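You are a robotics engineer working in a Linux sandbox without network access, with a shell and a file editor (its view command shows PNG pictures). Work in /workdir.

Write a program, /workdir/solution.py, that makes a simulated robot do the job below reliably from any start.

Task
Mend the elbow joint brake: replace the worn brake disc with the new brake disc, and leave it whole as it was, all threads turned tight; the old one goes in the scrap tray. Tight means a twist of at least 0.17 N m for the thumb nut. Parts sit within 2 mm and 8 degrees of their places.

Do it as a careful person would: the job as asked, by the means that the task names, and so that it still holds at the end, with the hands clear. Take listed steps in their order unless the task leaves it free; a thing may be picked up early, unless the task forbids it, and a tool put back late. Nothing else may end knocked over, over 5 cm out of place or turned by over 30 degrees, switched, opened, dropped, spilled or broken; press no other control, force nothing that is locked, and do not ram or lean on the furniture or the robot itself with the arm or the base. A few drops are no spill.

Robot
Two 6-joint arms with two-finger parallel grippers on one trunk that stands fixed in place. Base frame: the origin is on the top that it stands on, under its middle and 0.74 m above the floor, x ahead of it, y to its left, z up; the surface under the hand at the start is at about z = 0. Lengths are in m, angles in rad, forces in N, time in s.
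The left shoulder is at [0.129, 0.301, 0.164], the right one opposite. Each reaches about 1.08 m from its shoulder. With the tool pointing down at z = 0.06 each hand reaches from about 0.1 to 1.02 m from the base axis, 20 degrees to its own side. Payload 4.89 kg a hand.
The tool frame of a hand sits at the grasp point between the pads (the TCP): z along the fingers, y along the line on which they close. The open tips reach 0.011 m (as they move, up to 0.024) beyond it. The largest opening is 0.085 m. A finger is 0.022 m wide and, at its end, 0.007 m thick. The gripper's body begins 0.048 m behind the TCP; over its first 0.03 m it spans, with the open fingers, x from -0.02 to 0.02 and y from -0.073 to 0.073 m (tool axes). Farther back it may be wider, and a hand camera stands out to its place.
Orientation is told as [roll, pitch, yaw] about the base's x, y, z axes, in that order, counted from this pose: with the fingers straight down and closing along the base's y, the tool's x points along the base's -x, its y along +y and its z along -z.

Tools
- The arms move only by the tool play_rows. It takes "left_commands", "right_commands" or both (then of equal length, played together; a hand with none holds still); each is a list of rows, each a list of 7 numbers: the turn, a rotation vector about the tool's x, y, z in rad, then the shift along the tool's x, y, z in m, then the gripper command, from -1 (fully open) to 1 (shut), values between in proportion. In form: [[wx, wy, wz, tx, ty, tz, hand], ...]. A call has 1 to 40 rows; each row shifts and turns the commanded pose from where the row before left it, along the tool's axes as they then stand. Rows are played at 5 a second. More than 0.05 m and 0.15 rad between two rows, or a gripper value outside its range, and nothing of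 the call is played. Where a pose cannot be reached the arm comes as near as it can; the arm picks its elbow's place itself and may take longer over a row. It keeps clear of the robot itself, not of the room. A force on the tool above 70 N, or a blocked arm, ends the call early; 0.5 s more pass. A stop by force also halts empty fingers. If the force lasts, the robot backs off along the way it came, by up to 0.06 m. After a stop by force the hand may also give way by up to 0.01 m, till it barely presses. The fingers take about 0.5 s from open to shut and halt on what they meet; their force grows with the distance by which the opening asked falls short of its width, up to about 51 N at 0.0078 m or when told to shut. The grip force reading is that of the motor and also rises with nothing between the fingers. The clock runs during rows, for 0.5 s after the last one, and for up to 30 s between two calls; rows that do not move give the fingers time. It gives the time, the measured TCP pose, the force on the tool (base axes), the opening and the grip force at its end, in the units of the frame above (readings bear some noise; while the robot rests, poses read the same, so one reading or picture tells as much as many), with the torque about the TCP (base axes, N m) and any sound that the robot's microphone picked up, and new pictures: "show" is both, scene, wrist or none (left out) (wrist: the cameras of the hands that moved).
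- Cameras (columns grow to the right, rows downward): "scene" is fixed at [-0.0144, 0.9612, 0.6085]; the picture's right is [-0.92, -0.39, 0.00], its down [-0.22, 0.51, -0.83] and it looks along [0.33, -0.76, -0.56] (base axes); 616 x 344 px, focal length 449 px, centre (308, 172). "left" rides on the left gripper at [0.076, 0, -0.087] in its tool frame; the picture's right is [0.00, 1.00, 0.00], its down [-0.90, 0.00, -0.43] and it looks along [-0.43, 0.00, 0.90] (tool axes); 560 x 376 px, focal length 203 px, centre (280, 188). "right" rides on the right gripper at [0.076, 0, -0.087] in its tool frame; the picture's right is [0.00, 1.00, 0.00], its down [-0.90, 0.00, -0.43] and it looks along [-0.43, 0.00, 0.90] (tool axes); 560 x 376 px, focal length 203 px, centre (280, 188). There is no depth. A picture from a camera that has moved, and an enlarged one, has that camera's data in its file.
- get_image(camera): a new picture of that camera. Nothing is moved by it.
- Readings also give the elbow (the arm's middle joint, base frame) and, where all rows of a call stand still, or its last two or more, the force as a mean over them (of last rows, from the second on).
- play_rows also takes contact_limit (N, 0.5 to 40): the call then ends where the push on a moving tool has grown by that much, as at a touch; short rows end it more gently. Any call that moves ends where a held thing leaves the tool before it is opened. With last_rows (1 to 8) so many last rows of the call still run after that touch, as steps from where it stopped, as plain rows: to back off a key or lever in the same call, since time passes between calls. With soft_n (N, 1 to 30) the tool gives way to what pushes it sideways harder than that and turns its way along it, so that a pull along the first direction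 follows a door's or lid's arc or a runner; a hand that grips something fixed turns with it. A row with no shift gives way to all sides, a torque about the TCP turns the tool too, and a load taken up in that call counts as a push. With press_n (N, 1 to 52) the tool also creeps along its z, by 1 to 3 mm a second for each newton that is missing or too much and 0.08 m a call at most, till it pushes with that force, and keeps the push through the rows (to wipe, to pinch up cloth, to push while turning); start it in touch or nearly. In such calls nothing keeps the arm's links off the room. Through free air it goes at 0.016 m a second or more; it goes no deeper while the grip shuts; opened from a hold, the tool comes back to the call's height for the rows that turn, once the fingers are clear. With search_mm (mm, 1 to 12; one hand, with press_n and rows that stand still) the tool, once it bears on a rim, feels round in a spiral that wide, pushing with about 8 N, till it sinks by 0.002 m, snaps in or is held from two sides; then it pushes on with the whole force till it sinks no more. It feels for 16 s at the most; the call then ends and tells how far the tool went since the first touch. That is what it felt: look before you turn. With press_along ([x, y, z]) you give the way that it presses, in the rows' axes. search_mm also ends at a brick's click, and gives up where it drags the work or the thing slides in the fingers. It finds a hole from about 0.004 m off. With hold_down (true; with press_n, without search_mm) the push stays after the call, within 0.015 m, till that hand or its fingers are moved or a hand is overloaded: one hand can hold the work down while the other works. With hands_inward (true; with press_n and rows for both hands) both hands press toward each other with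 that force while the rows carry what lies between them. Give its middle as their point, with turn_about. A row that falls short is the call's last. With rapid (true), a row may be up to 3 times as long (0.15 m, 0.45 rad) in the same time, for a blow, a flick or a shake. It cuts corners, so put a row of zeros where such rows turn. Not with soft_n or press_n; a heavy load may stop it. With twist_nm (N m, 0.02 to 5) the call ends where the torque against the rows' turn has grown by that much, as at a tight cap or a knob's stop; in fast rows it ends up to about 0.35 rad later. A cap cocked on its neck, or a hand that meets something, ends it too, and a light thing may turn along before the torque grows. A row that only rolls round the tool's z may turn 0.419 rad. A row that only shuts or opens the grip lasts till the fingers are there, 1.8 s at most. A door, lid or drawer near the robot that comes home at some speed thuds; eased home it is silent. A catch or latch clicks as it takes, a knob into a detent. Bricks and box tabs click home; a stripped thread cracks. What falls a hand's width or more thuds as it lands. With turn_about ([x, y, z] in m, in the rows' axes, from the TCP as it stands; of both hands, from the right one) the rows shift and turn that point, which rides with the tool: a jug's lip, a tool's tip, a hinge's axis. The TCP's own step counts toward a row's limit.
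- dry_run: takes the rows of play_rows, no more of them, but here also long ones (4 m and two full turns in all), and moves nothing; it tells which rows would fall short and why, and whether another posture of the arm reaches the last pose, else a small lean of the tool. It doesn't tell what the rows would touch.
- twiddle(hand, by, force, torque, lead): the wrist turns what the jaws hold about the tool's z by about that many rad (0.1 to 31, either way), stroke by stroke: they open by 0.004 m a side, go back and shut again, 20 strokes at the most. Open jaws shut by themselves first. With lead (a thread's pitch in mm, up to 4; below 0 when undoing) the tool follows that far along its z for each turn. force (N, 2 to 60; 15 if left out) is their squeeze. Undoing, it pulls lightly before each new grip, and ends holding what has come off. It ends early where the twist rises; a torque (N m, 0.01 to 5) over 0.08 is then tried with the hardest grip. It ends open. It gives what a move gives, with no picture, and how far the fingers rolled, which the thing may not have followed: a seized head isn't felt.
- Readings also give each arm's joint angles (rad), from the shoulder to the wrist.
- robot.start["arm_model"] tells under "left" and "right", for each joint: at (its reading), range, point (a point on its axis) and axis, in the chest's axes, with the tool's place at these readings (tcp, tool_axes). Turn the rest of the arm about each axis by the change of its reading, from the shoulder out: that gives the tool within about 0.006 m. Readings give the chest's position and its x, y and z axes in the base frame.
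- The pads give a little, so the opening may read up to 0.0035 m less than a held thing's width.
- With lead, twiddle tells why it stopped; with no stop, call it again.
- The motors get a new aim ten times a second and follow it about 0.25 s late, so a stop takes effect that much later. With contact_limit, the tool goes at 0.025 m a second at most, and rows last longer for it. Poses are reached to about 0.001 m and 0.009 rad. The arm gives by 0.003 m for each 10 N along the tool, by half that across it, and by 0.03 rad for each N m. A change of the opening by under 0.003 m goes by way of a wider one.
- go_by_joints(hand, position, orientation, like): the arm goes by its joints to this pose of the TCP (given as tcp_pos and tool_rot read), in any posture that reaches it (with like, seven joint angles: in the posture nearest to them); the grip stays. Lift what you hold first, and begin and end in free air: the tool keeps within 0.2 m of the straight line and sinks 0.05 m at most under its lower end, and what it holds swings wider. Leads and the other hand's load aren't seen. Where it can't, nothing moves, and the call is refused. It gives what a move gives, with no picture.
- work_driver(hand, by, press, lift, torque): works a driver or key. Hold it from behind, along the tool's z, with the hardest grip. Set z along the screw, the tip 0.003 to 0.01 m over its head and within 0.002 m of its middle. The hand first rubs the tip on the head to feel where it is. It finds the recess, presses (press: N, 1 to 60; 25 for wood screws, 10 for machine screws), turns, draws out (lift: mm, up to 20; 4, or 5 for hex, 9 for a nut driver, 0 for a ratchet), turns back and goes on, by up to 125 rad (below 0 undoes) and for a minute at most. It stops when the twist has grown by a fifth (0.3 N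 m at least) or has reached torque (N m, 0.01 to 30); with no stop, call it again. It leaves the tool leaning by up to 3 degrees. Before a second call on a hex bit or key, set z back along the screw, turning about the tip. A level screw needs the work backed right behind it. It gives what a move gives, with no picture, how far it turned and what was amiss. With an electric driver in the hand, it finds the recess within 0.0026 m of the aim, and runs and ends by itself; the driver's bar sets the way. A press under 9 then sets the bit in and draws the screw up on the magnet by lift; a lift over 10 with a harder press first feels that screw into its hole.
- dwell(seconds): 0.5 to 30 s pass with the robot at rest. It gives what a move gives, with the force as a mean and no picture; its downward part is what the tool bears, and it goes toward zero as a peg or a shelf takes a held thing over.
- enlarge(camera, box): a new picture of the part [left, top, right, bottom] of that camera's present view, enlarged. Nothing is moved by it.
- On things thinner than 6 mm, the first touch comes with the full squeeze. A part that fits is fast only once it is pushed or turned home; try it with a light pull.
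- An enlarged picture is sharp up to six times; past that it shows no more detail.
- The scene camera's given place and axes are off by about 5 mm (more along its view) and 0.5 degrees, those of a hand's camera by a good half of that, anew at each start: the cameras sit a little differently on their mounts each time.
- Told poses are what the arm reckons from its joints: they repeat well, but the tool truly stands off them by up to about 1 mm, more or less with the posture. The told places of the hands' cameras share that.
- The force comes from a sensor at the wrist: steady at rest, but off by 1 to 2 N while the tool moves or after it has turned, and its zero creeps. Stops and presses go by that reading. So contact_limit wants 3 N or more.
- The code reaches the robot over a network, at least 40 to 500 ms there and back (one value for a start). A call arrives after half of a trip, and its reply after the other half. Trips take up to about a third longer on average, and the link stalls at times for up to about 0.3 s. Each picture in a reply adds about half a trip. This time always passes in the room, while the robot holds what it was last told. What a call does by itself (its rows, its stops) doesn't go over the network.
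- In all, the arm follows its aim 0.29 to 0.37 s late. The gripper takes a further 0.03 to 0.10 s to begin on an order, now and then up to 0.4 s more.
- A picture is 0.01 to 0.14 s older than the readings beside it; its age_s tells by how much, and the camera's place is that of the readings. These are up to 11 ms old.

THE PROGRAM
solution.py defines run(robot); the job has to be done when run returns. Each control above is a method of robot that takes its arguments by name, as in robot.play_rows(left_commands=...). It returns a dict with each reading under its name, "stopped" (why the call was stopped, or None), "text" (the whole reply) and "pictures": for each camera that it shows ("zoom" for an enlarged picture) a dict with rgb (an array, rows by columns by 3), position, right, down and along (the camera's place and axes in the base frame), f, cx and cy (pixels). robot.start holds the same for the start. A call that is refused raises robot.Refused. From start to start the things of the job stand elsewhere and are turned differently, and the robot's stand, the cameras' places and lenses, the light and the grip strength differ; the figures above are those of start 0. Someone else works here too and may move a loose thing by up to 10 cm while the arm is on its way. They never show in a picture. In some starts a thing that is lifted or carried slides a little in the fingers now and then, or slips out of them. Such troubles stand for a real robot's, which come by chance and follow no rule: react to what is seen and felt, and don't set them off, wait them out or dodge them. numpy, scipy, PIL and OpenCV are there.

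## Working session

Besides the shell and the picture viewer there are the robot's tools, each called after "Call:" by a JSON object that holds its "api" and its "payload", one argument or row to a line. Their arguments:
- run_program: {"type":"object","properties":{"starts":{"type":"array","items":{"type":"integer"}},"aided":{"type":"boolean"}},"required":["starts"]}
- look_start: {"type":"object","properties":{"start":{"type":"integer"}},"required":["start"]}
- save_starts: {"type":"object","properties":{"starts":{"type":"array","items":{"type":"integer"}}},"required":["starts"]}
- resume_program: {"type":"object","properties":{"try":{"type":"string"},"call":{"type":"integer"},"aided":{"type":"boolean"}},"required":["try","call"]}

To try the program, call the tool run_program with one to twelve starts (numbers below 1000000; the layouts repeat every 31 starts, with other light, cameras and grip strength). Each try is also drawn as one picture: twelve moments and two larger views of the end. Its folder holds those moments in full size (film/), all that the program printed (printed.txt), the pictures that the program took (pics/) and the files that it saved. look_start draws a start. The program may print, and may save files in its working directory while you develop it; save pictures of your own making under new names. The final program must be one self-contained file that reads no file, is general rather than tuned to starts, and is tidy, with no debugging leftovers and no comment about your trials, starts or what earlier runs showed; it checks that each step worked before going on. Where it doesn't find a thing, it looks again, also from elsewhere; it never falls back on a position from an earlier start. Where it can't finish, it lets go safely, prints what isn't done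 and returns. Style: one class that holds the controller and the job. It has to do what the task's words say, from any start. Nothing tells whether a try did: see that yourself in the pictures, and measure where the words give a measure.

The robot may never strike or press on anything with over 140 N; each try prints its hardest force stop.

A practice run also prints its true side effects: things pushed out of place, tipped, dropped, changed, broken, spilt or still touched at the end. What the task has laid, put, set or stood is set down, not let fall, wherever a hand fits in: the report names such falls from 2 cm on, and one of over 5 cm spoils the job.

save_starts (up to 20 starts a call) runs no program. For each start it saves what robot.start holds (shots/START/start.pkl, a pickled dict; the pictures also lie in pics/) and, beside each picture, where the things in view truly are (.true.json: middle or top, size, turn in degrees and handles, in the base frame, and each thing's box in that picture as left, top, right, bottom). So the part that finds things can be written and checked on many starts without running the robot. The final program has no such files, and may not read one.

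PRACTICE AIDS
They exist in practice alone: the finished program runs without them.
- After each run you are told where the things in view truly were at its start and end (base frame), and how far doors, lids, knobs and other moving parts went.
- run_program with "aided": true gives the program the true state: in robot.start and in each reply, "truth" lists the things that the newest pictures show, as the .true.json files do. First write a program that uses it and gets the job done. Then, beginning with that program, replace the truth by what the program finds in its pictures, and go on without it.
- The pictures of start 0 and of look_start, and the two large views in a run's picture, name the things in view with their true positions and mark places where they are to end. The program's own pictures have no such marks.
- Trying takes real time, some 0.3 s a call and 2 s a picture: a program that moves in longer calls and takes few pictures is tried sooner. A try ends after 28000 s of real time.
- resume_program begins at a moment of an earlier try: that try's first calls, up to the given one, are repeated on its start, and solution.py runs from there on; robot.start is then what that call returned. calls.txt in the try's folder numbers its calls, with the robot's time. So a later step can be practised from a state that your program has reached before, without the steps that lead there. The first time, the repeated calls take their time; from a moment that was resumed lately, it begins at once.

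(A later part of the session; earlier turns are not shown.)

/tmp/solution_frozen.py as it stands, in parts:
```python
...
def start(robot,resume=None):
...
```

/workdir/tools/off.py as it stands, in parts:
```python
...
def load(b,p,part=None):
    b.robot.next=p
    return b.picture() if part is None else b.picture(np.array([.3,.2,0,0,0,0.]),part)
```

```bash
cd /workdir && sed -n 900,1400p src/main.py
```

```text
        middle = np.array([0, 0, part.height / 2])
        core = self.placed(middle + 0.8 * (part.hull - middle), pose[None])
        return (self.heights(part.rims[0], pose).min() > -0.003
                and self.gap(core, 0, part).min() > -0.004 and not self.is_other(pose, part))

    def inspect(self, part, guess):
        """A close look at a part that should stand at the guess."""
        pose, share = self.fit_upright(self.picture(guess, part), part, guess, 0.004)
        if share < 0.45:
            raise self.Mishap(f'the {part.name} is not where it was expected')
        return pose

    # ---------------------------------------------------------------- handling

    def seat_of(self, part):
        """The pose of a part on the joint."""
        pose = self.at_height(self.joint, part.seat)
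        if part in self.nuts:
            return self.compose(pose, part.side * self.STUD_RADIUS * self.X)
        return pose

    def upright_grips(self, part):
        """Hand poses straight over a part that stands upright, and a cost for each."""
        yaws, cost = np.arange(12) * np.pi / 6, 0.0
        if part is self.magnet or (part.mounted and part is self.worn_disc):
            yaws = np.add.outer((0, np.pi), (0, -0.5, 0.5)).ravel()
            cost = 0.06 * abs(self.wrap(yaws, np.pi))
        return self.compose(part.pose, part.grip * self.Z + np.outer(yaws, self.YAW)), cost

    def righting_grips(self, part, middle, length):
        """Hand poses that pinch a part however it lies; those that hold well and right it cost least."""
        turn, angle, aside, depth = self.grid(np.arange(24) * np.pi / 12, np.arange(36) * np.pi / 18,
                                              np.arange(-3, 4) * 0.003, np.arange(1, 5) * 0.003)
        poses = self.compose(part.pose, turn * self.YAW, middle, angle * self.LEAN_Y,
                             aside * self.X + (self.finger_tip(part.width) - depth) * self.Z)
        along = np.linspace(-0.5, 0.5, 5) * length
        on_pads = np.minimum(self.FINGER_EDGE - abs(aside + along * np.sin(angle)), depth + along * np.cos(angle))
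        hold = np.clip(on_pads / 0.005, 0, 1).mean(axis=1)
        slant = abs(self.frame(poses).apply((0, 1, 0))[:, 2])
        cost = (0.4 * self.best_lean(part, -angle[:, 0])[1] + 0.25 * (1 - hold)
                + 0.05 * self.tilt(poses) ** 2 + 0.15 * slant)
        usable = (hold > 0.4) & (slant < 0.6) & (self.tilt(poses) < self.LEAN_RANGE[1])
        poses, cost = poses[usable], cost[usable]
        points, radii = self.spheres(poses, part)
        free = (np.minimum(points[..., 2] - 0.0035, self.outside(part, part.pose, points)) - radii).min(axis=1)
        return poses[free > -0.001], cost[free > -0.001]

    def best_lean(self, part, angles):
        """The lean that sets a part held at each angle down nearest to upright, and the tilt left."""
        middle = np.mean(self.LEAN_RANGE)
        wanted = self.wrap(-angles - middle) + middle
        short = wanted - np.clip(wanted, *self.LEAN_RANGE)
        on_side = np.sign(short) * np.pi / 2 * (abs(short) > part.topples_from)
        leans = np.clip(wanted - on_side, *self.LEAN_RANGE)
        return leans, abs(wanted - leans)

    def grasp(self, part, hands):
        """Close the first of the hands that can get at the part on it."""
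        for hand, pinch in product(hands, part.pinches if part.lost else part.pinches[:1]):
            self.use(hand)
            *line, part.width, part.opening = pinch
            poses, cost = self.righting_grips(part, *line) if part.lost else self.upright_grips(part)
            goal = self.choose(poses, part, cost)
            if goal is not None:
                break
        else:
            raise self.Mishap(f'no hand can get at the {part.name}')
        self.travel(self.compose(goal, self.APPROACH * self.Z), part.opening)
        if self.hand == 'right' and not (part.mounted or part.lost):
            before, part.pose = part.pose, self.inspect(part, part.pose)
            goal = goal + (part.pose - before) * (self.X + self.Y)
        self.go_down(goal, part)
        self.close_on(part)

    def go_down(self, goal, part):
        """Bring the open fingers round a part."""
        self.settle(self.compose(goal, 0.03 * self.Z))
        if self.feel_way(goal, 6):
            if self.compose(self.invert(goal), self.tool())[2] > 0.003:
                raise self.Mishap(f'the fingers met something on the way to the {part.name}')
            self.back_off(0.001)

    def close_on(self, part):
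        self.set_fingers(0.0)
        if abs(self.reading('grip_width') - part.width) > 0.0016:
            raise self.Mishap(f'the fingers did not close on the {part.name}')
        self.held = part
        part.in_hand = self.compose(self.invert(self.tool()), part.pose)
        if abs(part.in_hand[1]) < 0.01:
            part.in_hand[1] = 0

    def lift(self):
        """Draw the held part slowly off what it rests on."""
        part = self.held
        on_joint = self.apart(part.pose, self.joint) < self.brake.radius
        height = max(self.safe_height() * on_joint, self.arm.aim[2] + 0.012)
        part.mounted = False
        if self.feel_way(self.at_height(self.arm.aim, height), 30):
            self.held = None
            self.set_fingers(part.opening)
            if self.apart(part.pose, self.seat_of(part)) < 0.003:
                part.mounted, part.lost, part.pose = True, False, self.seat_of(part)
            raise self.Mishap(f'the {part.name} does not come off')

    def release(self):
        part, self.held = self.held, None
        part.pose, part.fell = self.compose(self.tool(), part.in_hand), False
        self.set_fingers(part.opening)
        self.back_off(self.APPROACH)

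    def set_down(self, goal, floor=0.0):
        """Set the held part down gently; the goal is the hand's pose when it touches."""
        part = self.held
        self.travel(goal + 0.012 * self.Z)
        if self.feel_way(goal - 0.012 * self.Z, 4) and self.tool()[2] > goal[2] + 0.0065:
            raise self.Mishap(f'something lies under the {part.name}')
        self.release()
        if not part.lost:
            part.pose = self.standing(part.pose, floor)

    def park(self):
        """Set the held part on clear mat near the joint, as upright as the hand can lean it."""
        part = self.held
        x, y = self.grid(*[np.arange(-0.26, 0.27, 0.02)] * 2)
        places = (self.joint + x) * self.X + (self.joint + y) * self.Y
        gap = self.gap(self.placed(np.outer(range(4), (0, 0, 0.02)), places), 0, part).min(axis=1) - part.radius
        usable = (gap > 0.005) & self.in_reach(places, 'right', 0.04) & self.in_reach(places, 'left', 0.02)
        way = self.apart(places, self.arm.aim)
        across_joint = np.clip(way - self.apart(places, self.joint) - 0.01, 0, 0.03)
        cost = (way + 10 * across_joint + 3 * np.maximum((0.1 if part.lost else 0.045) - gap, 0)
                + 1.5 * np.maximum(self.FROM_EDGE - places[:, 0], 0))
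        places[:, 5] = self.polar(places)[2]
        rolls = np.outer(np.arange(-3, 4) * np.pi / 4, self.YAW)
        places, cost = (places[usable, None] + rolls).reshape(-1, 6), cost[usable].repeat(len(rolls))
        x, y, z = self.frame(part.in_hand).apply((0, 0, 1))
        for lean in np.outer((self.best_lean(part, np.arctan2(x, z + abs(y)))[0], 0), self.LEAN_Y):
            attitude = self.compose(lean, part.in_hand)
            points, radii = self.spheres(lean[None], part)
            lowest = min(self.heights(part.hull, attitude).min(), (points[..., 2] - radii).min())
            middle = self.compose(attitude, part.height / 2 * self.Z)
            goal = self.choose(self.compose(places, lean - np.r_[middle[:2], lowest, 0, 0, 0]), part, cost)
            if goal is not None:
                return self.set_down(goal)
        raise self.Mishap(f'there is no free place for the {part.name}')

    def make_ready(self, part, hand):
        """See to it that a part just found stands upright on the bench, where this hand can take it."""
        for _ in range(6):
            if not part.lost and self.in_reach(part.pose, hand):
                return
            self.grasp(part, ('right', 'left'))
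            self.lift()
            self.park()
            self.find(part)
        raise self.Mishap(f'the {part.name} does not stay upright')

    def see_in_hand(self):
        """How the held part sits in the fingers, as the camera tells it."""
        part, tool = self.held, self.tool()
        guess = self.compose(tool, part.in_hand)
        cos, sin = np.cos(tool[5]), np.sin(tool[5])
        freedoms = [(0.006 * (cos * self.X + sin * self.Y), 8), (0.007 * self.Z, 7),
                    (0.12 * (cos * self.LEAN_Y - sin * self.LEAN_X), 2),
                    (0.001 * (cos * self.Y - sin * self.X), 0)]
        if part.period:
            freedoms.append((0.1 * self.YAW, 1))
        x, y, _ = self.placed(part.edges[0], part.in_hand[None])[0].T
        in_sight = (abs(y) < part.width / 2 - 0.001) | (x < -0.015)
        picture = self.picture(guess, part)
        pose, share = self.fit([(picture, part.edges[:, in_sight])], guess, freedoms)
        if share < 0.4:
            self.park()
            raise self.Mishap(f'the {part.name} sits badly in the fingers')
        return self.compose(self.invert(self.tool_in(picture)), pose)

    def bias_in_hand(self):
        """The camera's misjudgement of distance and lean, while the held part is still on the bench."""
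        seen, known = self.see_in_hand(), self.held.in_hand
        ray = known[:3] + (0, 0, self.held.height) - self.CAMERA_PLACE
        return np.r_[ray * (seen[2] - known[2]) / ray[2], (seen - known)[3:5], 0]

    # ---------------------------------------------------------------- threads

    def regrip(self, nut, roll, lift):
        """Grip the nut anew with the wrist at this roll, the nut so far above its seat."""
        nut.pose = self.seat_of(nut) + lift * self.Z
        if abs(roll - self.roll(self.arm.aim)) > 0.1:
            self.twist(roll - self.roll(self.arm.aim))
        self.settle(self.rolled(nut.pose, roll, nut.pose[2] + nut.grip))
        self.close_on(nut)

    def ease_grip(self, nut):
        self.held = None
        self.set_fingers(nut.width + 0.009)

    def come_to(self, nut, roll):
        """Bring the open fingers round a nut that is on its thread."""
        self.use('right')
        goal = self.rolled(nut.pose, roll, nut.pose[2] + nut.grip)
        self.travel(goal + self.APPROACH * self.Z, nut.opening)
        self.go_down(goal, nut)

    def on_thread(self):
        """Pull lightly on the held nut and feel whether the thread keeps it down."""
        before = self.tool()[2]
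        self.rise(0.004, 0.002)
        if self.tool()[2] - before > 0.0025:
            return False
        self.rise(-0.004)
        return True

    def unscrew(self, nut):
        """Turn the nut off its stud, and end holding it."""
        lead = self.THREAD_PITCH * self.ROLL_RANGE / np.pi
        self.come_to(nut, -self.ROLL_RANGE)
        for count in range(12):
            self.regrip(nut, -self.ROLL_RANGE, min(count * lead, self.THREAD_LENGTH))
            self.twist(2 * self.ROLL_RANGE, lead)
            if not self.on_thread():
                return
            self.ease_grip(nut)
        raise self.Mishap(f'the {nut.name} does not come off its thread')

    def start_thread(self, nut, home):
        """Press the held nut on the stud's tip, and turn it about its own axis till the thread has it."""
        self.play(self.path([home + (self.THREAD_LENGTH - 0.002) * self.Z], 0.002))
        turn = -0.14 * (self.YAW + self.THREAD_PITCH / (2 * np.pi) * self.Z)
        self.play([self.compose(nut.in_hand, turn, self.invert(nut.in_hand))] * 38)
        self.rise(0.002)
        if not self.on_thread():
            raise self.Mishap(f'the {nut.name} has not taken the thread')

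    def turn_on(self, nut, angle, lift):
        """One stroke clockwise with the hardest grip; tell the twist that it ended with."""
        self.regrip(nut, angle / 2, lift)
        self.twist(-angle, -self.THREAD_PITCH * angle / (2 * np.pi))
        loaded = self.reading('torque')[2]
        self.ease_grip(nut)
        return loaded - self.reading('torque')[2]

    def screw_down(self, nut):
        """Turn the nut on till the pads slip on it, and measure that twist a few times."""
        lead = self.THREAD_PITCH * self.ROLL_RANGE / np.pi
        for count in range(1, 13):
            lift = max(self.THREAD_LENGTH - count * lead, 0)
            if self.turn_on(nut, 2 * self.ROLL_RANGE, lift) > 0.7 * self.TIGHT:
                if np.mean([self.turn_on(nut, 0.8, lift) for _ in range(3)]) > self.TIGHT:
                    return
        raise self.Mishap(f'the {nut.name} does not get tight')

    # ---------------------------------------------------------------- the job

    def measure_joint(self, part, views):
        """Look at the joint from several sides; this also trues the camera."""
        self.use('right')
        guess = self.joint if part is self.brake else part.pose
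        pictures = self.look_from([self.rolled(guess, *view) for view in views], guess, part)
        if len(pictures) < 2:
            raise self.Mishap('the joint is out of reach')
        self.joint = self.at_height(self.calibrate(part, pictures, guess), 0)
        for other in (*self.parts, self.housing):
            if other.mounted:
                other.pose, other.seat_yaw = self.seat_of(other), self.joint[5]

    def remove(self, part):
        """Take a part off the joint and stand it on the bench."""
        if part.mounted and not self.held:
            if part in self.nuts:
                self.unscrew(part)
            else:
                self.grasp(part, ('right',))
        if self.held:
            self.lift()
            self.park()
        if part.lost:
            self.find(part)
            self.make_ready(part, 'right')

    def over_tray(self, leans):
        """A hand pose that puts the worn disc on the tray's floor, leaning outward if it must."""
        disc, heading = self.worn_disc, self.polar(self.tray.pose)[2]
        outward = np.sin(heading) * self.LEAN_X - np.cos(heading) * self.LEAN_Y
        for lean in leans:
            floor = self.at_height(self.tray.pose * (1 - self.YAW), self.tray.floor + disc.radius * abs(lean))
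            places = floor + lean * outward + np.outer(heading + np.arange(-1, 2) * np.pi / 2, self.YAW)
            goal = self.choose(self.compose(places, disc.grip * self.Z), disc)
            if goal is not None:
                return goal
        return None

    def scrap(self, disc):
        """Lay the disc in the tray, with whichever hand reaches it, and see it lie there."""
        leans = {'right': (0, 0.1, 0.2), 'left': (0, -0.15, -0.3)}
        for _ in range(4):
            if self.held:
                self.park()
            if not disc.mounted:
                self.find(disc)
            self.find(self.tray)
            if self.apart(disc.pose, self.tray.pose) < 0.035 and (not disc.fell or len(self.mishap_poses) > 4):
                return
            hand = 'left' if self.over_tray(leans['right']) is None else 'right'
            if not disc.mounted:
                self.make_ready(disc, hand)
            self.grasp(disc, (hand,))
            self.lift()
            goal = self.over_tray(leans[hand])
            if goal is None:
                raise self.Mishap('the scrap tray is out of reach')
            self.set_down(goal, self.tray.floor)
        raise self.Mishap('the worn disc does not come to lie in the scrap tray')

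    def measure_shaft(self):
        self.use('right')
        self.travel(self.rolled(self.joint, 0, 0.125), self.WIDE_OPEN)
        self.new_disc.seat_yaw = self.inspect(self.shaft, self.joint)[5]

    def line_up(self, part):
        """The seat of the held part, turned as it was, or so that the fingers pass the studs."""
        seat = self.seat_of(part)
        if part in self.nuts:
            return self.rolled(seat, self.ROLL_RANGE - 0.1 + part.in_hand[5], part.seat)
        turns = np.arange(0, 2 * np.pi - 0.01, part.period or np.pi / 6)
        seats = seat + np.outer(part.seat_yaw - seat[5] + turns, self.YAW)
        hands = self.compose(seats, self.invert(part.in_hand))
        off = self.wrap(hands[:, 5] - seat[5], np.pi) if part is self.new_disc else self.wrap(turns)
        roll = abs(self.roll(hands))
        return seats[np.argmin(abs(off) + 0.1 * roll + 10 * (roll > self.ROLL_RANGE))]

    def put_on(self, part):
        """Carry a loose part to the joint and lower it till it bears; tell the hand's pose when home."""
        if self.held:
            self.park()
        self.find(part)
        self.make_ready(part, 'right')
        self.grasp(part, ('right',))
        bias = self.bias_in_hand()
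        self.lift()
        seat = self.line_up(part)
        self.travel(self.at_height(self.compose(seat, self.invert(part.in_hand)), self.safe_height()))
        part.in_hand = self.see_in_hand() - bias
        home = self.compose(seat, self.invert(part.in_hand))
        self.settle(home + (self.BRAKE_HEIGHT + 0.005 - part.seat) * self.Z)
        self.feel_way(home - 0.004 * self.Z, 4 if part in self.nuts else 10)
        return home

    def mount(self, part):
        """Fit the disc, the magnet or the cover, and see that it sits on its seat."""
        home = self.put_on(part)
        if self.tool()[2] < home[2] + 0.008:
            self.feel_way(home - 0.008 * self.Z, 25 if part is self.cover else 10)
        if self.tool()[2] > home[2] + 0.002:
            self.lift()
            raise self.Mishap(f'the {part.name} does not go on')
        self.release()
        self.check_seat(part)
        part.mounted, part.pose = True, self.seat_of(part)

    def fasten(self, nut):
        """Screw a nut on and tighten it."""
        if nut.mounted:
            self.come_to(nut, self.ROLL_RANGE)
        else:
            home = self.put_on(nut)
            if self.tool()[2] > home[2] + self.THREAD_LENGTH + 0.005:
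                raise self.Mishap(f'the {nut.name} does not go on its stud')
            self.start_thread(nut, home)
            nut.mounted, nut.pose = True, self.seat_of(nut)
            self.ease_grip(nut)
        self.screw_down(nut)
        self.set_fingers(nut.opening)
        self.rise(self.APPROACH)
        self.check_seat(nut)

    def check_seat(self, part):
        seat = self.seat_of(part)
        if self.apart(self.inspect(part, seat), seat) > 0.0015:
            raise self.Mishap(f'the {part.name} is off its seat')

    def attempt(self, step, *arguments):
        """Do a step, going over it again after a mishap, with a closer look at its part."""
        self.mishap_poses = []
        for tries_left in reversed(range(8)):
            try:
                if self.mishap_poses:
                    self.free_hand()
                return step(*arguments)
            except self.Mishap as mishap:
                print(f'{step.__name__}: {mishap}')
                if not tries_left:
                    raise
                self.mishap_poses.append(self.tool())
                for part in arguments[:1]:
                    part.lost = not part.mounted

    def steps(self):
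        yield 'look over the bench', self.survey
        yield 'find the cover', self.measure_joint, self.cover, ((-2.1, 0.19), (0, 0.19), (2.1, 0.19))
        yield 'take off the cover', self.remove, self.cover
        yield 'find the brake', self.measure_joint, self.brake, (
            (0, 0.22), (-2.6, 0.17), (-2.6, 0.135), (-0.9, 0.135), (0.9, 0.135), (2.6, 0.135))
        for part in (*self.nuts, self.magnet):
            yield f'take off the {part.name}', self.remove, part
        yield 'put the worn disc in the scrap tray', self.scrap, self.worn_disc
        yield 'find the shaft', self.measure_shaft
        for part in (self.new_disc, self.magnet):
            yield f'fit the {part.name}', self.mount, part
        for nut in self.nuts:
            yield f'screw on the {nut.name}', self.fasten, nut
        yield 'fit the cover', self.mount, self.cover

    def let_go(self):
        """Leave nothing in the hand, and take it clear of the work."""
        if self.held:
            try:
                self.park()
            except self.Mishap:
                if self.held:
                    self.feel_way(self.at_height(self.arm.aim, 0.01), 4)
                    self.release()
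        self.withdraw()

    def run(self):
        steps = list(self.steps())
        try:
            while steps:
                self.attempt(*steps[0][1:])
                steps.pop(0)
        except (self.Mishap, self.robot.Refused) as trouble:
            print(f'Stopped: {trouble}. Not done: ' + '; '.join(step[0] for step in steps))
        try:
            self.attempt(self.let_go)
        except (self.Mishap, self.robot.Refused) as trouble:
            print(f'Not done: take the hands clear ({trouble})')


def run(robot):
    BrakeRepair(robot).run()
```

```bash
cd /workdir && ls runs/ | tail -30 && ls runs/026_start3* && sed -n 150,162p runs/026_start3*/calls.txt | cut -c1-400; cat tools/dbg.py; cat tools/tg.py; cat tools/nutdim.py | head -60
```

```text
024_start18
024_start19
024_start4
024_start6
024_start7
024_start9
025_start11
025_start12
025_start14
025_start15
025_start16
025_start18
025_start2
025_start4
025_start5
025_start6
025_start7
025_start9
026_start0
026_start1
026_start10
026_start11
026_start13
026_start17
026_start18
026_start2
026_start3
026_start6
026_start7
026_start8
calls.txt
film
film.png
fit_0020_calibrate.jpg
fit_0023_calibrate.jpg
fit_0026_calibrate.jpg
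fit_0046_calibrate.jpg
fit_0049_calibrate.jpg
fit_0052_calibrate.jpg
fit_0055_calibrate.jpg
fit_0058_calibrate.jpg
fit_0061_calibrate.jpg
fit_0145_any.jpg
fit_0148_any.jpg
fit_0151_any.jpg
fit_0183_any.jpg
fit_0186_any.jpg
fit_0189_any.jpg
fit_0228_any.jpg
fit_0231_any.jpg
fit_0234_any.jpg
fit_0270_any.jpg
fit_0273_any.jpg
fit_0276_any.jpg
fit_0379_any.jpg
fit_0382_any.jpg
fit_0385_any.jpg
fit_0422_any.jpg
fit_0425_any.jpg
fit_0428_any.jpg
fit_0439_find_standing.jpg
fit_0474_find_standing.jpg
fit_0481_find_standing.jpg
fit_0484_inspect.jpg
fit_0492_find_standing.jpg
fit_0498_inspect.jpg
fit_0503_see_in_hand.jpg
fit_0507_see_in_hand.jpg
fit_0513_inspect.jpg
fit_0522_find_standing.jpg
fit_0528_inspect.jpg
fit_0532_see_in_hand.jpg
fit_0536_see_in_hand.jpg
fit_0542_inspect.jpg
fit_0551_find_standing.jpg
fit_0557_inspect.jpg
fit_0582_any.jpg
fit_0587_any.jpg
fit_0592_any.jpg
fit_0600_inspect.jpg
fit_0605_see_in_hand.jpg
fit_0609_see_in_hand.jpg
fit_0667_inspect.jpg
fit_0675_find_standing.jpg
fit_0681_inspect.jpg
fit_0686_see_in_hand.jpg
fit_0690_see_in_hand.jpg
fit_0750_inspect.jpg
fit_0758_find_standing.jpg
fit_0764_inspect.jpg
fit_0768_see_in_hand.jpg
fit_0772_see_in_hand.jpg
fit_0778_inspect.jpg
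log.txt
pics
pics.pkl
printed.txt
solution.py
states.pkl
150 264.9 s play_rows
151 265.2 s enlarge
152 289.3 s dry_run
153 289.6 s dry_run
154 293.7 s play_rows
155 295.2 s play_rows
156 300.6 s play_rows
157 301.8 s play_rows
158 305.5 s play_rows
159 306.9 s play_rows
160 307.2 s dry_run
161 307.4 s dry_run
162 307.8 s dry_run


import pickle, traceback, time, os, re
class Dbg(BrakeRepair):
    LOG=None
    def log(s,*a):
        if Dbg.LOG is None: Dbg.LOG=open('log.txt','w')
        print(*a,file=Dbg.LOG); Dbg.LOG.flush()
    n=0
    def who(s,k=2):
        return '/'.join([f.name for f in traceback.extract_stack()[:-2] if f.name not in('run','attempt','<module>','play','wrapped','fit_upright','fit','look_from','feel_way','call','picture')][-k:])
    def call(s,control,**a):
        r=super().call(control,**a); s.n+=1
        if control in('play_rows','twiddle'):
            h=s.hand; rows=np.array(a.get(h+'_commands',[[0]*7])); o=' '.join(f'{k[:5]}={v}' for k,v in a.items() if 'commands' not in k)
            ex=[re.sub(r'\(\w+ hand\): |; the commanded pose.*|the force on the tool changed by as much as was asked','',l)[:150] for l in r['text'].split('\n') if not l.startswith(('left_','right_','chest','time_s','right joints allow','left joints allow'))]
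            t=s.tool(); f=lambda v,d:','.join(f'{x:.{d}f}' for x in v)
            s.log(f" {s.n} t{r['time_s']:.0f} {h[0]} {s.who()} n{len(rows)} {o} p={f(t[:3]*1000,1)} r={f(t[3:],3)} F={f(r[h+'_force'],0)} Tz={r[h+'_torque'][2]} w={r[h+'_grip_width']*1000:.1f}",*ex)
        return r
    def can_reach(s,g,*a):
        s.n+=1; r=super().can_reach(g,*a)
        if not r: s.log('   unreachable',np.round(g,3).tolist())
        return r
    def picture(s,pose=None,part=None,*a):
        p=super().picture(pose,part,*a); p['part']=part; p['n']=s.n; s.pics.append({**{k:v for k,v in p.items() if k not in('tones','colour','slopes','part')},'name':part and part.name,'pose':pose,'err':s.camera_error.copy(),'mat':s.mat_colour,'tool':s.tool(),'truth':s.readings.get('truth'),'who':s.who(1),'held':s.held and s.held.name,'in_hand':s.held and s.held.in_hand})
        return p
    def true(s,part,pose):
        key={'cover':'cover','magnet':'magnet','worn disc':'worn','new disc':'new brake','scrap tray':'scrap tray'}.get(part.name,'nut' if 'nut' in part.name else 'zzz')
        T=[t for t in s.readings.get('truth') or [] if key in t['name'] and 'centre' in t]
        return min(T,key=lambda t:np.hypot(*(np.array(t['centre'][:2])-pose[:2]))) if T else None
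    def truth(s,part,pose):
        t=s.true(part,pose)
        return f"TRUE {t['centre']} y{t.get('yaw')} t{t.get('tilt')} {t.get('foot_top_z')}" if t else ''
    def overlay(s,picture,edges,pose,text,name):
        im=picture['rgb'].copy()
        for u in s.outline(picture,edges,pose[None])[0][0]:
            if abs(u).max()<3000: cv2.circle(im,tuple(int(x) for x in np.round(u*16)),16,(255,0,255),-1,cv2.LINE_AA,4)
        cv2.putText(im,text,(4,18),0,.6,(255,0,0),2)
        cv2.imwrite(f"fit_{picture['n']:04d}_{name}.jpg",im[...,::-1])
    def fit(s,sights,guess,freedoms):
        pose,share=super().fit(sights,guess,freedoms)
        picture,edges=sights[0]; part=picture.get('part')
        if part is not None and len(sights)==1:
            who=s.who(1)
            s.log(f"   FIT {picture['n']} {who} {part.name} {np.round(pose[:3]*1000,1).tolist()} {np.round(np.degrees(pose[3:]),1).tolist()} d={np.round((pose-guess)[:3]*1000,1).tolist()} share {share:.2f}",s.truth(part,pose))
            s.overlay(picture,edges,pose,f"{picture['n']} {who} {part.name} {share:.2f}",who)
        return pose,share
    def fit_any_way(s,pictures,part,place):
        t=time.process_time(); pose,share=super().fit_any_way(pictures,part,place); mid=s.compose(pose,part.height/2*s.Z)
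        s.log(f"   ANY {pictures[0]['n']} {part.name} from {np.round(place[:3]*1000).tolist()} mid {np.round(mid[:3]*1000,1).tolist()} tilt {np.degrees(s.tilt(pose)):.0f} share {share:.2f} {time.process_time()-t:.1f}s",s.truth(part,mid))
        for p in pictures: s.overlay(p,s.contours(p,part,pose),pose,f"{p['n']} any {part.name} {share:.2f}",'any')
        return pose,share
    def calibrate(s,part,pictures,guess):
        p=super().calibrate(part,pictures,guess); s.log('   CAL',part.name,np.round(p*1000,2).tolist(),np.round(s.camera_error*1000,2).tolist()); return p
    def see_in_hand(s):
        was=s.held.in_hand.copy(); seen=super().see_in_hand()
        s.log('   INHAND',s.held.name,'was',np.round(was[:3]*1000,2).tolist(),np.round(np.degrees(was[3:]),1).tolist(),'seen',np.round(seen[:3]*1000,2).tolist(),np.round(np.degrees(seen[3:]),1).tolist()); return seen
    def close_on(s,part):
        try: super().close_on(part)
        finally:
            if part.lost: s.log(f"   PINCH {part.name} w={s.reading('grip_width')*1000:.1f}/{part.width*1000:.1f} hand tilt {np.degrees(s.tilt(s.tool())):.0f} room {np.round(s.room(s.tool()[None],part)[:,0]*1000).tolist()}")
    def release(s):
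        part=s.held; super().release()
        if part.lost: s.log(f"   LAID {part.name} tilt {np.degrees(s.tilt(part.pose)):.0f} hand {np.degrees(s.tilt(s.tool())):.0f} low {s.heights(part.hull,part.pose).min()*1000:.1f} at {np.round(s.compose(part.pose,part.height/2*s.Z)[:2]*1000).tolist()}")
    def turn_on(s,nut,angle,lift):
        r=super().turn_on(nut,angle,lift); s.log(f'   TWIST {r:.2f}',s.truth(nut,nut.pose)); return r
    def attempt(s,step,*a):
        s.log('STEP',step.__name__,[getattr(x,'name','') for x in a],'call',s.n)
        s.save(s.n)
        def wrapped(*a):
            s.save(s.n)
            try: return step(*a)
            except s.Mishap as e: s.log('MISHAP call',s.n,e); raise
        wrapped.__name__=step.__name__
        r=super().attempt(wrapped,*a); s.done+=1; return r
    done=0
    plan=None; drops=0
    def lift(s):
        s.plan=None
        if INJECT and s.drops<MAXDROPS and s.who(1)!='make_ready' and s.rng.random()<INJECT.get(s.held.name.split()[-1],0):
            s.plan=s.rng.choice(['lift','travel','feel_way'],p=[.12,.8,.08])
        super().lift()
    def play(s,steps,**o):
        names=[f.name for f in traceback.extract_stack()[-4:-1]]
        hit=s.held and s.plan and len(steps)>3 and (names[-1]=='travel' if s.plan=='travel' else names[-1]=='feel_way' and (names[-2]=='lift')==(s.plan=='lift'))
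        if not hit: return super().play(steps,**o)
        s.plan=None; s.drops+=1; k=int(s.rng.integers(max(1,len(steps)//(2 if o else 9)),len(steps)))
        part=s.held; rows=s.commands(steps[:k]+[steps[k]]*2); key=list(rows)[0]
        for r in rows[key][k:]: r[6]=max(1-2*(part.width+.012)/s.WIDE_OPEN,-1)
        if o:
            for r in rows[key][k:]: r[:6]=[0]*6
        s.call('play_rows',**{key:rows[key][-40:]}) if len(rows[key])<=40 else (s.call('play_rows',**{key:rows[key][:-40]}),s.call('play_rows',**{key:rows[key][-40:]}))
        s.arm.aim=s.tool(); s.held=None; part.pose,part.fell=s.compose(s.tool(),part.in_hand),True
        s.call('dwell',seconds=2)
        s.log('DROP',part.name,'from joint',np.round((part.pose-s.joint)[:3]*1000).tolist(),s.truth(part,part.pose))
        raise s.Mishap(f'(induced) the {part.name} slipped')
    def save(s,n):
        st={k:v for k,v in s.__dict__.items() if k not in('robot','readings','pics','states','rng')}
        s.states[n]=pickle.dumps(st)
    def steps(s): return list(super().steps())[s.done:]
def start(robot,resume=None):
    if resume:
        run_,n=resume; st=pickle.loads(pickle.load(open(f'/workdir/runs/{run_}/states.pkl','rb'))[n])
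        d=Dbg.__new__(Dbg); d.robot=robot; d.readings=dict(robot.start); d.describe_parts()
        new={k:v for k,v in d.__dict__.items() if isinstance(v,SimpleNamespace)}; newnuts=d.nuts
        d.__dict__.update(st)
        for old,fresh in [(st[k],v) for k,v in new.items()]+list(zip(st['nuts'],newnuts)):
            old.__dict__.update({k:v for k,v in fresh.__dict__.items() if k not in('pose','mounted','lost','in_hand','fell','width','opening') or k not in old.__dict__})
    else: d=Dbg(robot)
    d.pics=[]; d.states={}; d.rng=np.random.default_rng(int(robot.start['pictures']['right']['rgb'].astype(int).sum())+SEED if 'right' in robot.start.get('pictures',{}) else SEED)
    return d
def finish(d):
    d.save(d.n); pickle.dump(d.pics,open('pics.pkl','wb')); pickle.dump(d.states,open('states.pkl','wb'))
RESUME=None; INJECT=None; MAXDROPS=4; SEED=0
def run(robot):
    d=start(robot,RESUME)
    try: d.run()
    finally: finish(d)
import sys,time; sys.path[:0]=['tools','.']
from nutdim import *
def world(run,n):
    b,P,pic=offline(run,10); b.hand='right'
    for a in b.arms.values(): a.base=np.r_[a.base[:2],.164]
    b.draw_map([pic(k) for k in sorted(P)[:5]]) if b.cover.pose is not None else None
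    return b
def setup(run,n):
    b0,P,pic=offline(run,20); b0.hand='right'
    for a in b0.arms.values(): a.base=np.r_[a.base[:2],.164]
    b0.draw_map([pic(k) for k in sorted(P)[:5]])
    b,P,pic=offline(run,n); b.map=b0.map; b.hand='right'; b.housing.pose=b.joint
    for a in b.arms.values(): a.base=np.r_[a.base[:2],.164]
    b.can_reach=lambda *g:True; b.mishap_poses=[]
    return b
def rest(b,part,xy,tilt,head,floor=0,spin=0):
    p=np.array([*xy,0,tilt*np.cos(head),tilt*np.sin(head),spin]); p[2]=floor-b.heights(part.hull,p).min(); return p
def trial(b,part,pose,tag):
    part.pose=pose; part.lost=True; part.mounted=False; b.held=None; t=time.process_time()
    for k,pinch in enumerate(part.pinches):
        *line,part.width,part.opening=pinch
        poses,cost=b.righting_grips(part,*line); g=b.choose(poses,part,cost)
        if g is not None: break
    else: print(tag,'NO GRIP'); return
    i=np.argmin(abs(poses-g).sum(1)); part.in_hand=b.compose(b.invert(g),pose); b.held=part; b.arm.aim=g+.012*b.Z; t1=time.process_time()-t
    lean=lambda g:np.degrees(np.arcsin(-b.frame(g).apply((1,0,0))[2]))
    out=f"{tag}: pinch {k} n={len(poses)} cost {cost[i]:.2f} lean {lean(g):.0f} tilt {np.degrees(b.tilt(g)):.0f} roll {b.roll(g):.1f} room {np.round(b.room(g[None],part)[:,0]*1000).tolist()}"
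    def sd(goal):
        p=b.compose(goal,part.in_hand); r=b.route(goal+.012*b.Z)
        print(out,f"| park {np.round(goal[:2],2)} lean {lean(goal):.0f} roll {b.roll(goal):.1f} room {np.round(b.room(goal[None],part)[:,0]*1000).tolist()} part tilt {np.degrees(b.tilt(p)):.0f} low {b.heights(part.hull,p).min()*1000:.1f} route z {r[0][2]*1000:.0f} {t1:.1f}s {time.process_time()-t-t1:.1f}s")
    b.set_down=sd; b.park(); b.held=None
if __name__=='__main__':
    b=setup(sys.argv[1],int(sys.argv[2])); print(np.round(b.joint,3),[(p.name,p.mounted,np.round(p.pose[:3],3).tolist()) for p in b.parts])
    J=b.joint[:2]
    for part in(b.new_disc,b.magnet,b.nuts[0],b.cover):
        old=part.pose
        for tag,xy,tilt,head,floor in(('flip',(.2,.08),np.pi,0,0),('flip by joint',J+(0,-.065-part.radius-.003),np.pi,0,0),('side',(.2,.08),np.pi/2,.5,0),('side2',(.2,.08),np.pi/2,3.5,0),('t20',(.2,.08),.35,1,0)):
            trial(b,part,rest(b,part,xy,tilt,head,floor),part.name[-6:]+' '+tag)
        part.pose=old
    n=b.nuts[0]
    for tag,xy,tilt,head,floor in(('plate up',J+(.048,.048),.01,0,.006),('plate side',J+(.048,.048),1.57,0,.006),('housing flip',J+(.03,0),3.14,0,.05),('housing side',J+(.03,0),1.57,1,.05)):
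        trial(b,n,rest(b,n,xy,tilt,head,floor),'nut '+tag)
    n.pose=old
    trial(b,b.new_disc,rest(b,b.new_disc,J,.28,1,.056),'disc on shaft')
    trial(b,b.new_disc,rest(b,b.new_disc,J,2.9,1,.058),'disc flip on shaft')
import pickle,numpy as np,sys,cv2
sys.path.insert(0,'.')
from solution import *
np.set_printoptions(suppress=True,linewidth=200)
def offline(run,n=0):
    st=pickle.load(open(f'runs/{run}/states.pkl','rb')); k=max(x for x in st if x<=n)
    b=BrakeRepair.__new__(BrakeRepair); b.describe_parts(); fresh=dict(b.__dict__); b.__dict__.update(pickle.loads(st[k]))
    for name in('cover','magnet','worn_disc','new_disc','tray'):
        getattr(b,name).__dict__.update({a:v for a,v in fresh[name].__dict__.items() if a not in('pose','mounted','lost','in_hand')})
    for o,f in zip(b.nuts,fresh['nuts']): o.__dict__.update({a:v for a,v in f.__dict__.items() if a not in('pose','mounted','lost','in_hand')})
    P={p['n']:p for p in pickle.load(open(f'runs/{run}/pics.pkl','rb'))}
    def pic(n):
        p=P[n]; b.mat_colour=p['mat']; b.camera_error=p['err']
        b.call=lambda *a,**k:{'pictures':{'zoom':p,b.hand:p}}; b.box=lambda *a:None
        b.tool_in=lambda q:np.zeros(6); b.told_tool=lambda:np.zeros(6)
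        return b.picture(None,b.cover)
    return b,P,pic
if __name__=='__main__':
    b,P,pic=offline('021_start13',170)
    pics=[pic(n) for n in(269,272,275)]; nut=b.nuts[1]
    pose,share=b.fit_any_way(pics,nut,np.array([.375,.119,-.001,0,0,0])); print(pose,share)
    dims=np.array([0.011,0.0145,0.011,0.0045,0.007,0.0,0.00413,0.0145,0.00413,0.0]).reshape(-1,2)
    def rims(d): return np.hstack([b.circle(r,h,64) for r,h in d])
    for it in range(6):
        nut.rims=rims(dims); nut.body=((min(dims[0,0],dims[1,0]),dims[1,1],dims[0,1]),(dims[4,0]*0+dims[2,0],0,dims[1,1]))
        masks=[]
        for p in pics:
            v=b.rims_in_sight(p,nut,pose); masks.append(np.array([(np.abs(v[0]-q).sum(1)<1e-9).any() for q in nut.rims[0]]))
        sn=[b.snap(p,nut.rims[:,m],pose,6 if it<3 else 3) for p,m in zip(pics,masks)]
        def res(x):
            d=dims+x[6:].reshape(-1,2)*np.array([[1,0],[1,1],[1,1],[1,0],[1,0]]); d[4,1]=d[2,1]
            R=rims(d)
            for s,m in zip(sn,masks): s.edges=R[:,m]
            return np.r_[b.misfit(sn,pose+x[:6]*(1,1,1,10,10,0)),x*100]
        x=least_squares(res,np.zeros(16),loss='cauchy',f_scale=1,x_scale=.001).x
        dims=dims+x[6:].reshape(-1,2)*np.array([[1,0],[1,1],[1,1],[1,0],[1,0]]); dims[4,1]=dims[2,1]; pose=pose+x[:6]*(1,1,1,10,10,0)
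        print(np.round(dims*1000,2).ravel(),np.round(b.compose(pose,.00725*b.Z)[:3]*1000,1),np.degrees(b.tilt(pose)).round(1),np.mean(np.concatenate([s.close for s in sn])).round(2))
    for k in range(5): print(k,[ (round(float(s.close[(np.where(m)[0]//64)==k].mean()),2),int(((np.where(m)[0]//64)==k).sum())) for s,m in zip(sn,masks) if ((np.where(m)[0]//64)==k).any()])
```

```bash
cd /workdir && grep -nE "^ (15[0-9]|16[0-9]|17[0-2]) |ANY 14|MISHAP call 15" runs/026_start3/log.txt | cut -c1-420; cat runs/026_start3/printed.txt | cut -c1-300| head -20; ls runs/026_start3/film runs/026_start3/pics | head -60
```

```text
112: 150 t265 r examine/travel n22  p=346.4,123.5,169.0 r=-0.005,0.004,2.444 F=-1,0,0 Tz=0.0 w=85.3
113:   ANY 145 first thumb nut from [347.0, 124.0, -4.0] mid [347.0, 124.0, 6.8] tilt 179 share 0.22 23.1s TRUE [0.347, 0.125, 0.008] y-140.0 t180 [0.0, 0.015]
114: 154 t294 r grasp/travel n15  p=314.7,105.0,133.0 r=0.449,-0.755,0.515 F=8,-4,-6 Tz=0.81 w=85.3
115: 155 t295 r travel/set_fingers n1  p=314.7,105.1,132.9 r=0.449,-0.755,0.515 F=8,-4,-6 Tz=0.85 w=38.5
116: 156 t301 r grasp/travel n22 conta=8 p=314.7,104.4,47.2 r=0.449,-0.755,0.515 F=0,0,0 Tz=0.01 w=38.5
117: 157 t302 r go_down/settle n1  p=318.7,106.4,44.2 r=0.449,-0.755,0.515 F=-1,-0,0 Tz=-0.01 w=38.5
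118: 158 t306 r grasp/go_down n8 conta=6 p=334.5,121.2,41.2 r=0.454,-0.758,0.515 F=1,0,0 Tz=0.03 w=38.5 the right forearm leant on something, up to 72 N hardest press of base, trunk or arm so far: 72 N stops so far: 1 stopped in row 8 the arm was blocked (forearm on something outside)
119:MISHAP call 158 the fingers met something on the way to the first thumb nut
120: 159 t307 r free_hand/set_fingers n1  p=334.5,121.2,41.3 r=0.456,-0.757,0.517 F=1,0,-0 Tz=0.02 w=50.4 hardest press of base, trunk or arm so far: 72 N stops so far: 1
121: 168 t311 r find_lying/travel n3  p=333.4,120.7,133.7 r=0.456,-0.757,0.517 F=1,0,-1 Tz=0.02 w=50.4 hardest press of base, trunk or arm so far: 72 N stops so far: 1
122: 169 t313 r find_lying/travel n7  p=346.8,124.1,169.9 r=-0.001,-0.002,0.864 F=-3,1,2 Tz=-0.02 w=50.4 hardest press of base, trunk or arm so far: 72 N stops so far: 1
123: 170 t315 r travel/set_fingers n1  p=346.8,124.0,170.1 r=0.000,0.000,0.864 F=-3,1,3 Tz=-0.01 w=85.3 hardest press of base, trunk or arm so far: 72 N stops so far: 1
remove: (induced) the first thumb nut slipped
remove: the fingers met something on the way to the first thumb nut
remove: the magnet slipped out of the fingers
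fasten: the first thumb nut is not where it was expected
runs/026_start3/film:
00_0s.png
01_44s.png
02_91s.png
03_141s.png
04_201s.png
05_306s.png
06_515s.png
07_733s.png
08_915s.png
09_1072s.png
10_1323s.png
11_1478s.png

runs/026_start3/pics:
000_left.json
000_left.png
000_right.json
000_right.png
000_scene.json
000_scene.png
006_right.json
006_right.png
010_right.json
010_right.png
013_right.json
013_right.png
017_right.json
017_right.png
020_right.json
020_right.png
024_zoom.json
024_zoom.png
028_zoom.json
028_zoom.png
031_zoom.json
031_zoom.png
057_zoom.json
057_zoom.png
061_zoom.json
061_zoom.png
065_zoom.json
065_zoom.png
069_zoom.json
069_zoom.png
072_zoom.json
072_zoom.png
076_zoom.json
076_zoom.png
161_right.json
161_right.png
165_right.json
165_right.png
168_right.json
168_right.png
175_zoom.json
175_zoom.png
178_zoom.json
178_zoom.png
181_zoom.json
```

```bash
cd /workdir && grep -l "leant on" runs/*/log.txt; grep -h "leant on" runs/*/log.txt | cut -c1-330
```

```text
runs/022_start11/log.txt
runs/024_start14/log.txt
runs/026_start3/log.txt
 209 t434 r set_down/travel n25 conta=8 p=491.6,116.1,32.9 r=0.727,0.634,-0.852 F=0,0,-0 Tz=0.06 w=22.8 the right forearm leant on something, up to 6 N
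 210 t436 r park/set_down n7 conta=4 p=491.9,116.6,23.0 r=0.726,0.634,-0.851 F=0,0,2 Tz=-0.06 w=22.8 the right forearm leant on something, up to 8 N stopped in row 5 
 409 t697 r release/back_off n3  p=429.0,105.4,51.3 r=-0.023,1.178,0.017 F=0,0,-0 Tz=0.02 w=78.8 the right forearm leant on something, up to 27 N
 414 t699 r find_lying/travel n12  p=427.4,105.5,63.5 r=-0.025,1.185,0.016 F=1,-0,0 Tz=-0.03 w=85.1 the right forearm leant on something, up to 66 N hardest press of base, trunk or arm so far: 63 N stops so far: 1 stopped in row 3 the arm was blocked
 158 t306 r grasp/go_down n8 conta=6 p=334.5,121.2,41.2 r=0.454,-0.758,0.515 F=1,0,0 Tz=0.03 w=38.5 the right forearm leant on something, up to 72 N hardest press of base, trunk or arm so far: 72 N stops so far: 1 stopped in row 8 the arm was blocked (forearm on something outside)
```

View /workdir/runs/026_start3/film/05_306s.png

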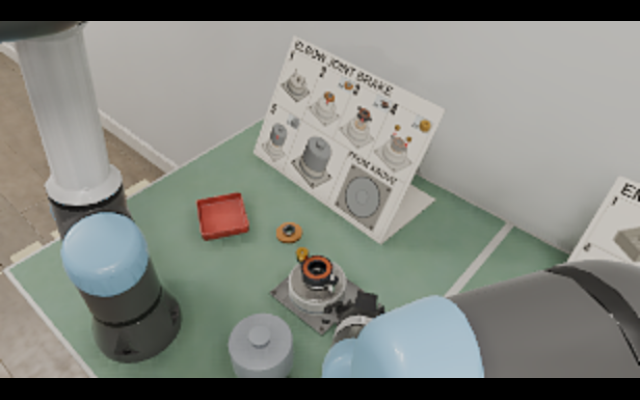

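```bash
cd /workdir && python - <<'E'
import pickle,numpy as np,glob
np.set_printoptions(suppress=True,precision=4,linewidth=200)
f=sorted(glob.glob('shots/*/start.pkl'))[0]
s=pickle.load(open(f,'rb'))
import pprint
pprint.pprint(s['arm_model']['right'])
print([k for k in s])
print(s['text'][:1500])
E
```

```text
{'at': [0.73758, 0.1679, 0.0, 1.52367, 1.69122, 1.57027, 0.73775],
 'axis': [[0.0, 0.0, 1.0],
          [-0.6725, 0.7401, 0.0],
          [0.0, 0.0, 0.0],
          [-0.6725, 0.7401, 0.0],
          [0.6725, -0.7401, 0.0],
          [-0.7401, -0.6725, 0.0003],
          [-0.0005, 0.0001, -1.0]],
 'point': [[0.06, -0.42, 0.0],
           [-0.0328, -0.3179, 0.0],
           [-0.0328, -0.3179, 0.0],
           [0.1079, -0.367, 0.4191],
           [0.3959, -0.1054, 0.3718],
           [0.3105, -0.0114, 0.3718],
           [0.3844, 0.0559, 0.2718]],
 'range': [[-2.96706, 2.96706],
           [-1.65806, 1.95477],
           [0.0, 0.0],
           [0.03491, 2.86234],
           [-1.15192, 4.76475],
           [-2.96706, 2.96706],
           [-3.05433, 3.05433]],
 'slides': [False, False, False, False, False, False, False],
 'tcp': [0.3844, 0.0559, 0.1297],
 'tool_axes': [[-1.0, 0.0002, 0.0005],
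               [0.0002, 1.0, 0.0001],
               [-0.0005, 0.0001, -1.0]]}
['stopped', 'text', 'time_s', 'left_tcp_pos', 'left_tool_rot', 'left_force', 'left_torque', 'left_grip_width', 'left_grip_force', 'left_joint angles', 'left_elbow', 'right_tcp_pos', 'right_tool_rot', 'right_force', 'right_torque', 'right_grip_width', 'right_grip_force', 'right_joint angles', 'right_elbow', 'chest position', 'chest axes', 'pictures', 'arm_model']
time_s: 0.0
left_tcp_pos: [0.4523, 0.4926, 0.3343]
left_tool_rot: [0.0, 0.002, 0.0]
left_force: [0.0, 0.0, 0.0]
left_torque: [0.0, 0.0, 0.0]
left_grip_width: 0.0852
left_grip_force: 0.0
left_joint angles: [-0.525, -0.276, 0.0, 1.838, 1.56, 1.571, -0.525]
left_elbow: [-0.037, 0.3561, 0.5729]
right_tcp_pos: [0.3843, 0.0557, 0.2939]
right_tool_rot: [0.0, 0.0, 0.0]
right_force: [0.0, 0.0, 0.0]
right_torque: [0.0, 0.0, 0.0]
right_grip_width: 0.0852
right_grip_force: 0.0
right_joint angles: [0.738, 0.168, 0.0, 1.524, 1.691, 1.571, 0.738]
right_elbow: [0.108, -0.3671, 0.5831]
chest position: [-0.0001, -0.0002, 0.164]
chest axes: [[1.0, 0.0, 0.0], [0.0, 1.0, 0.0], [0.0, 0.0, 1.0]]
```

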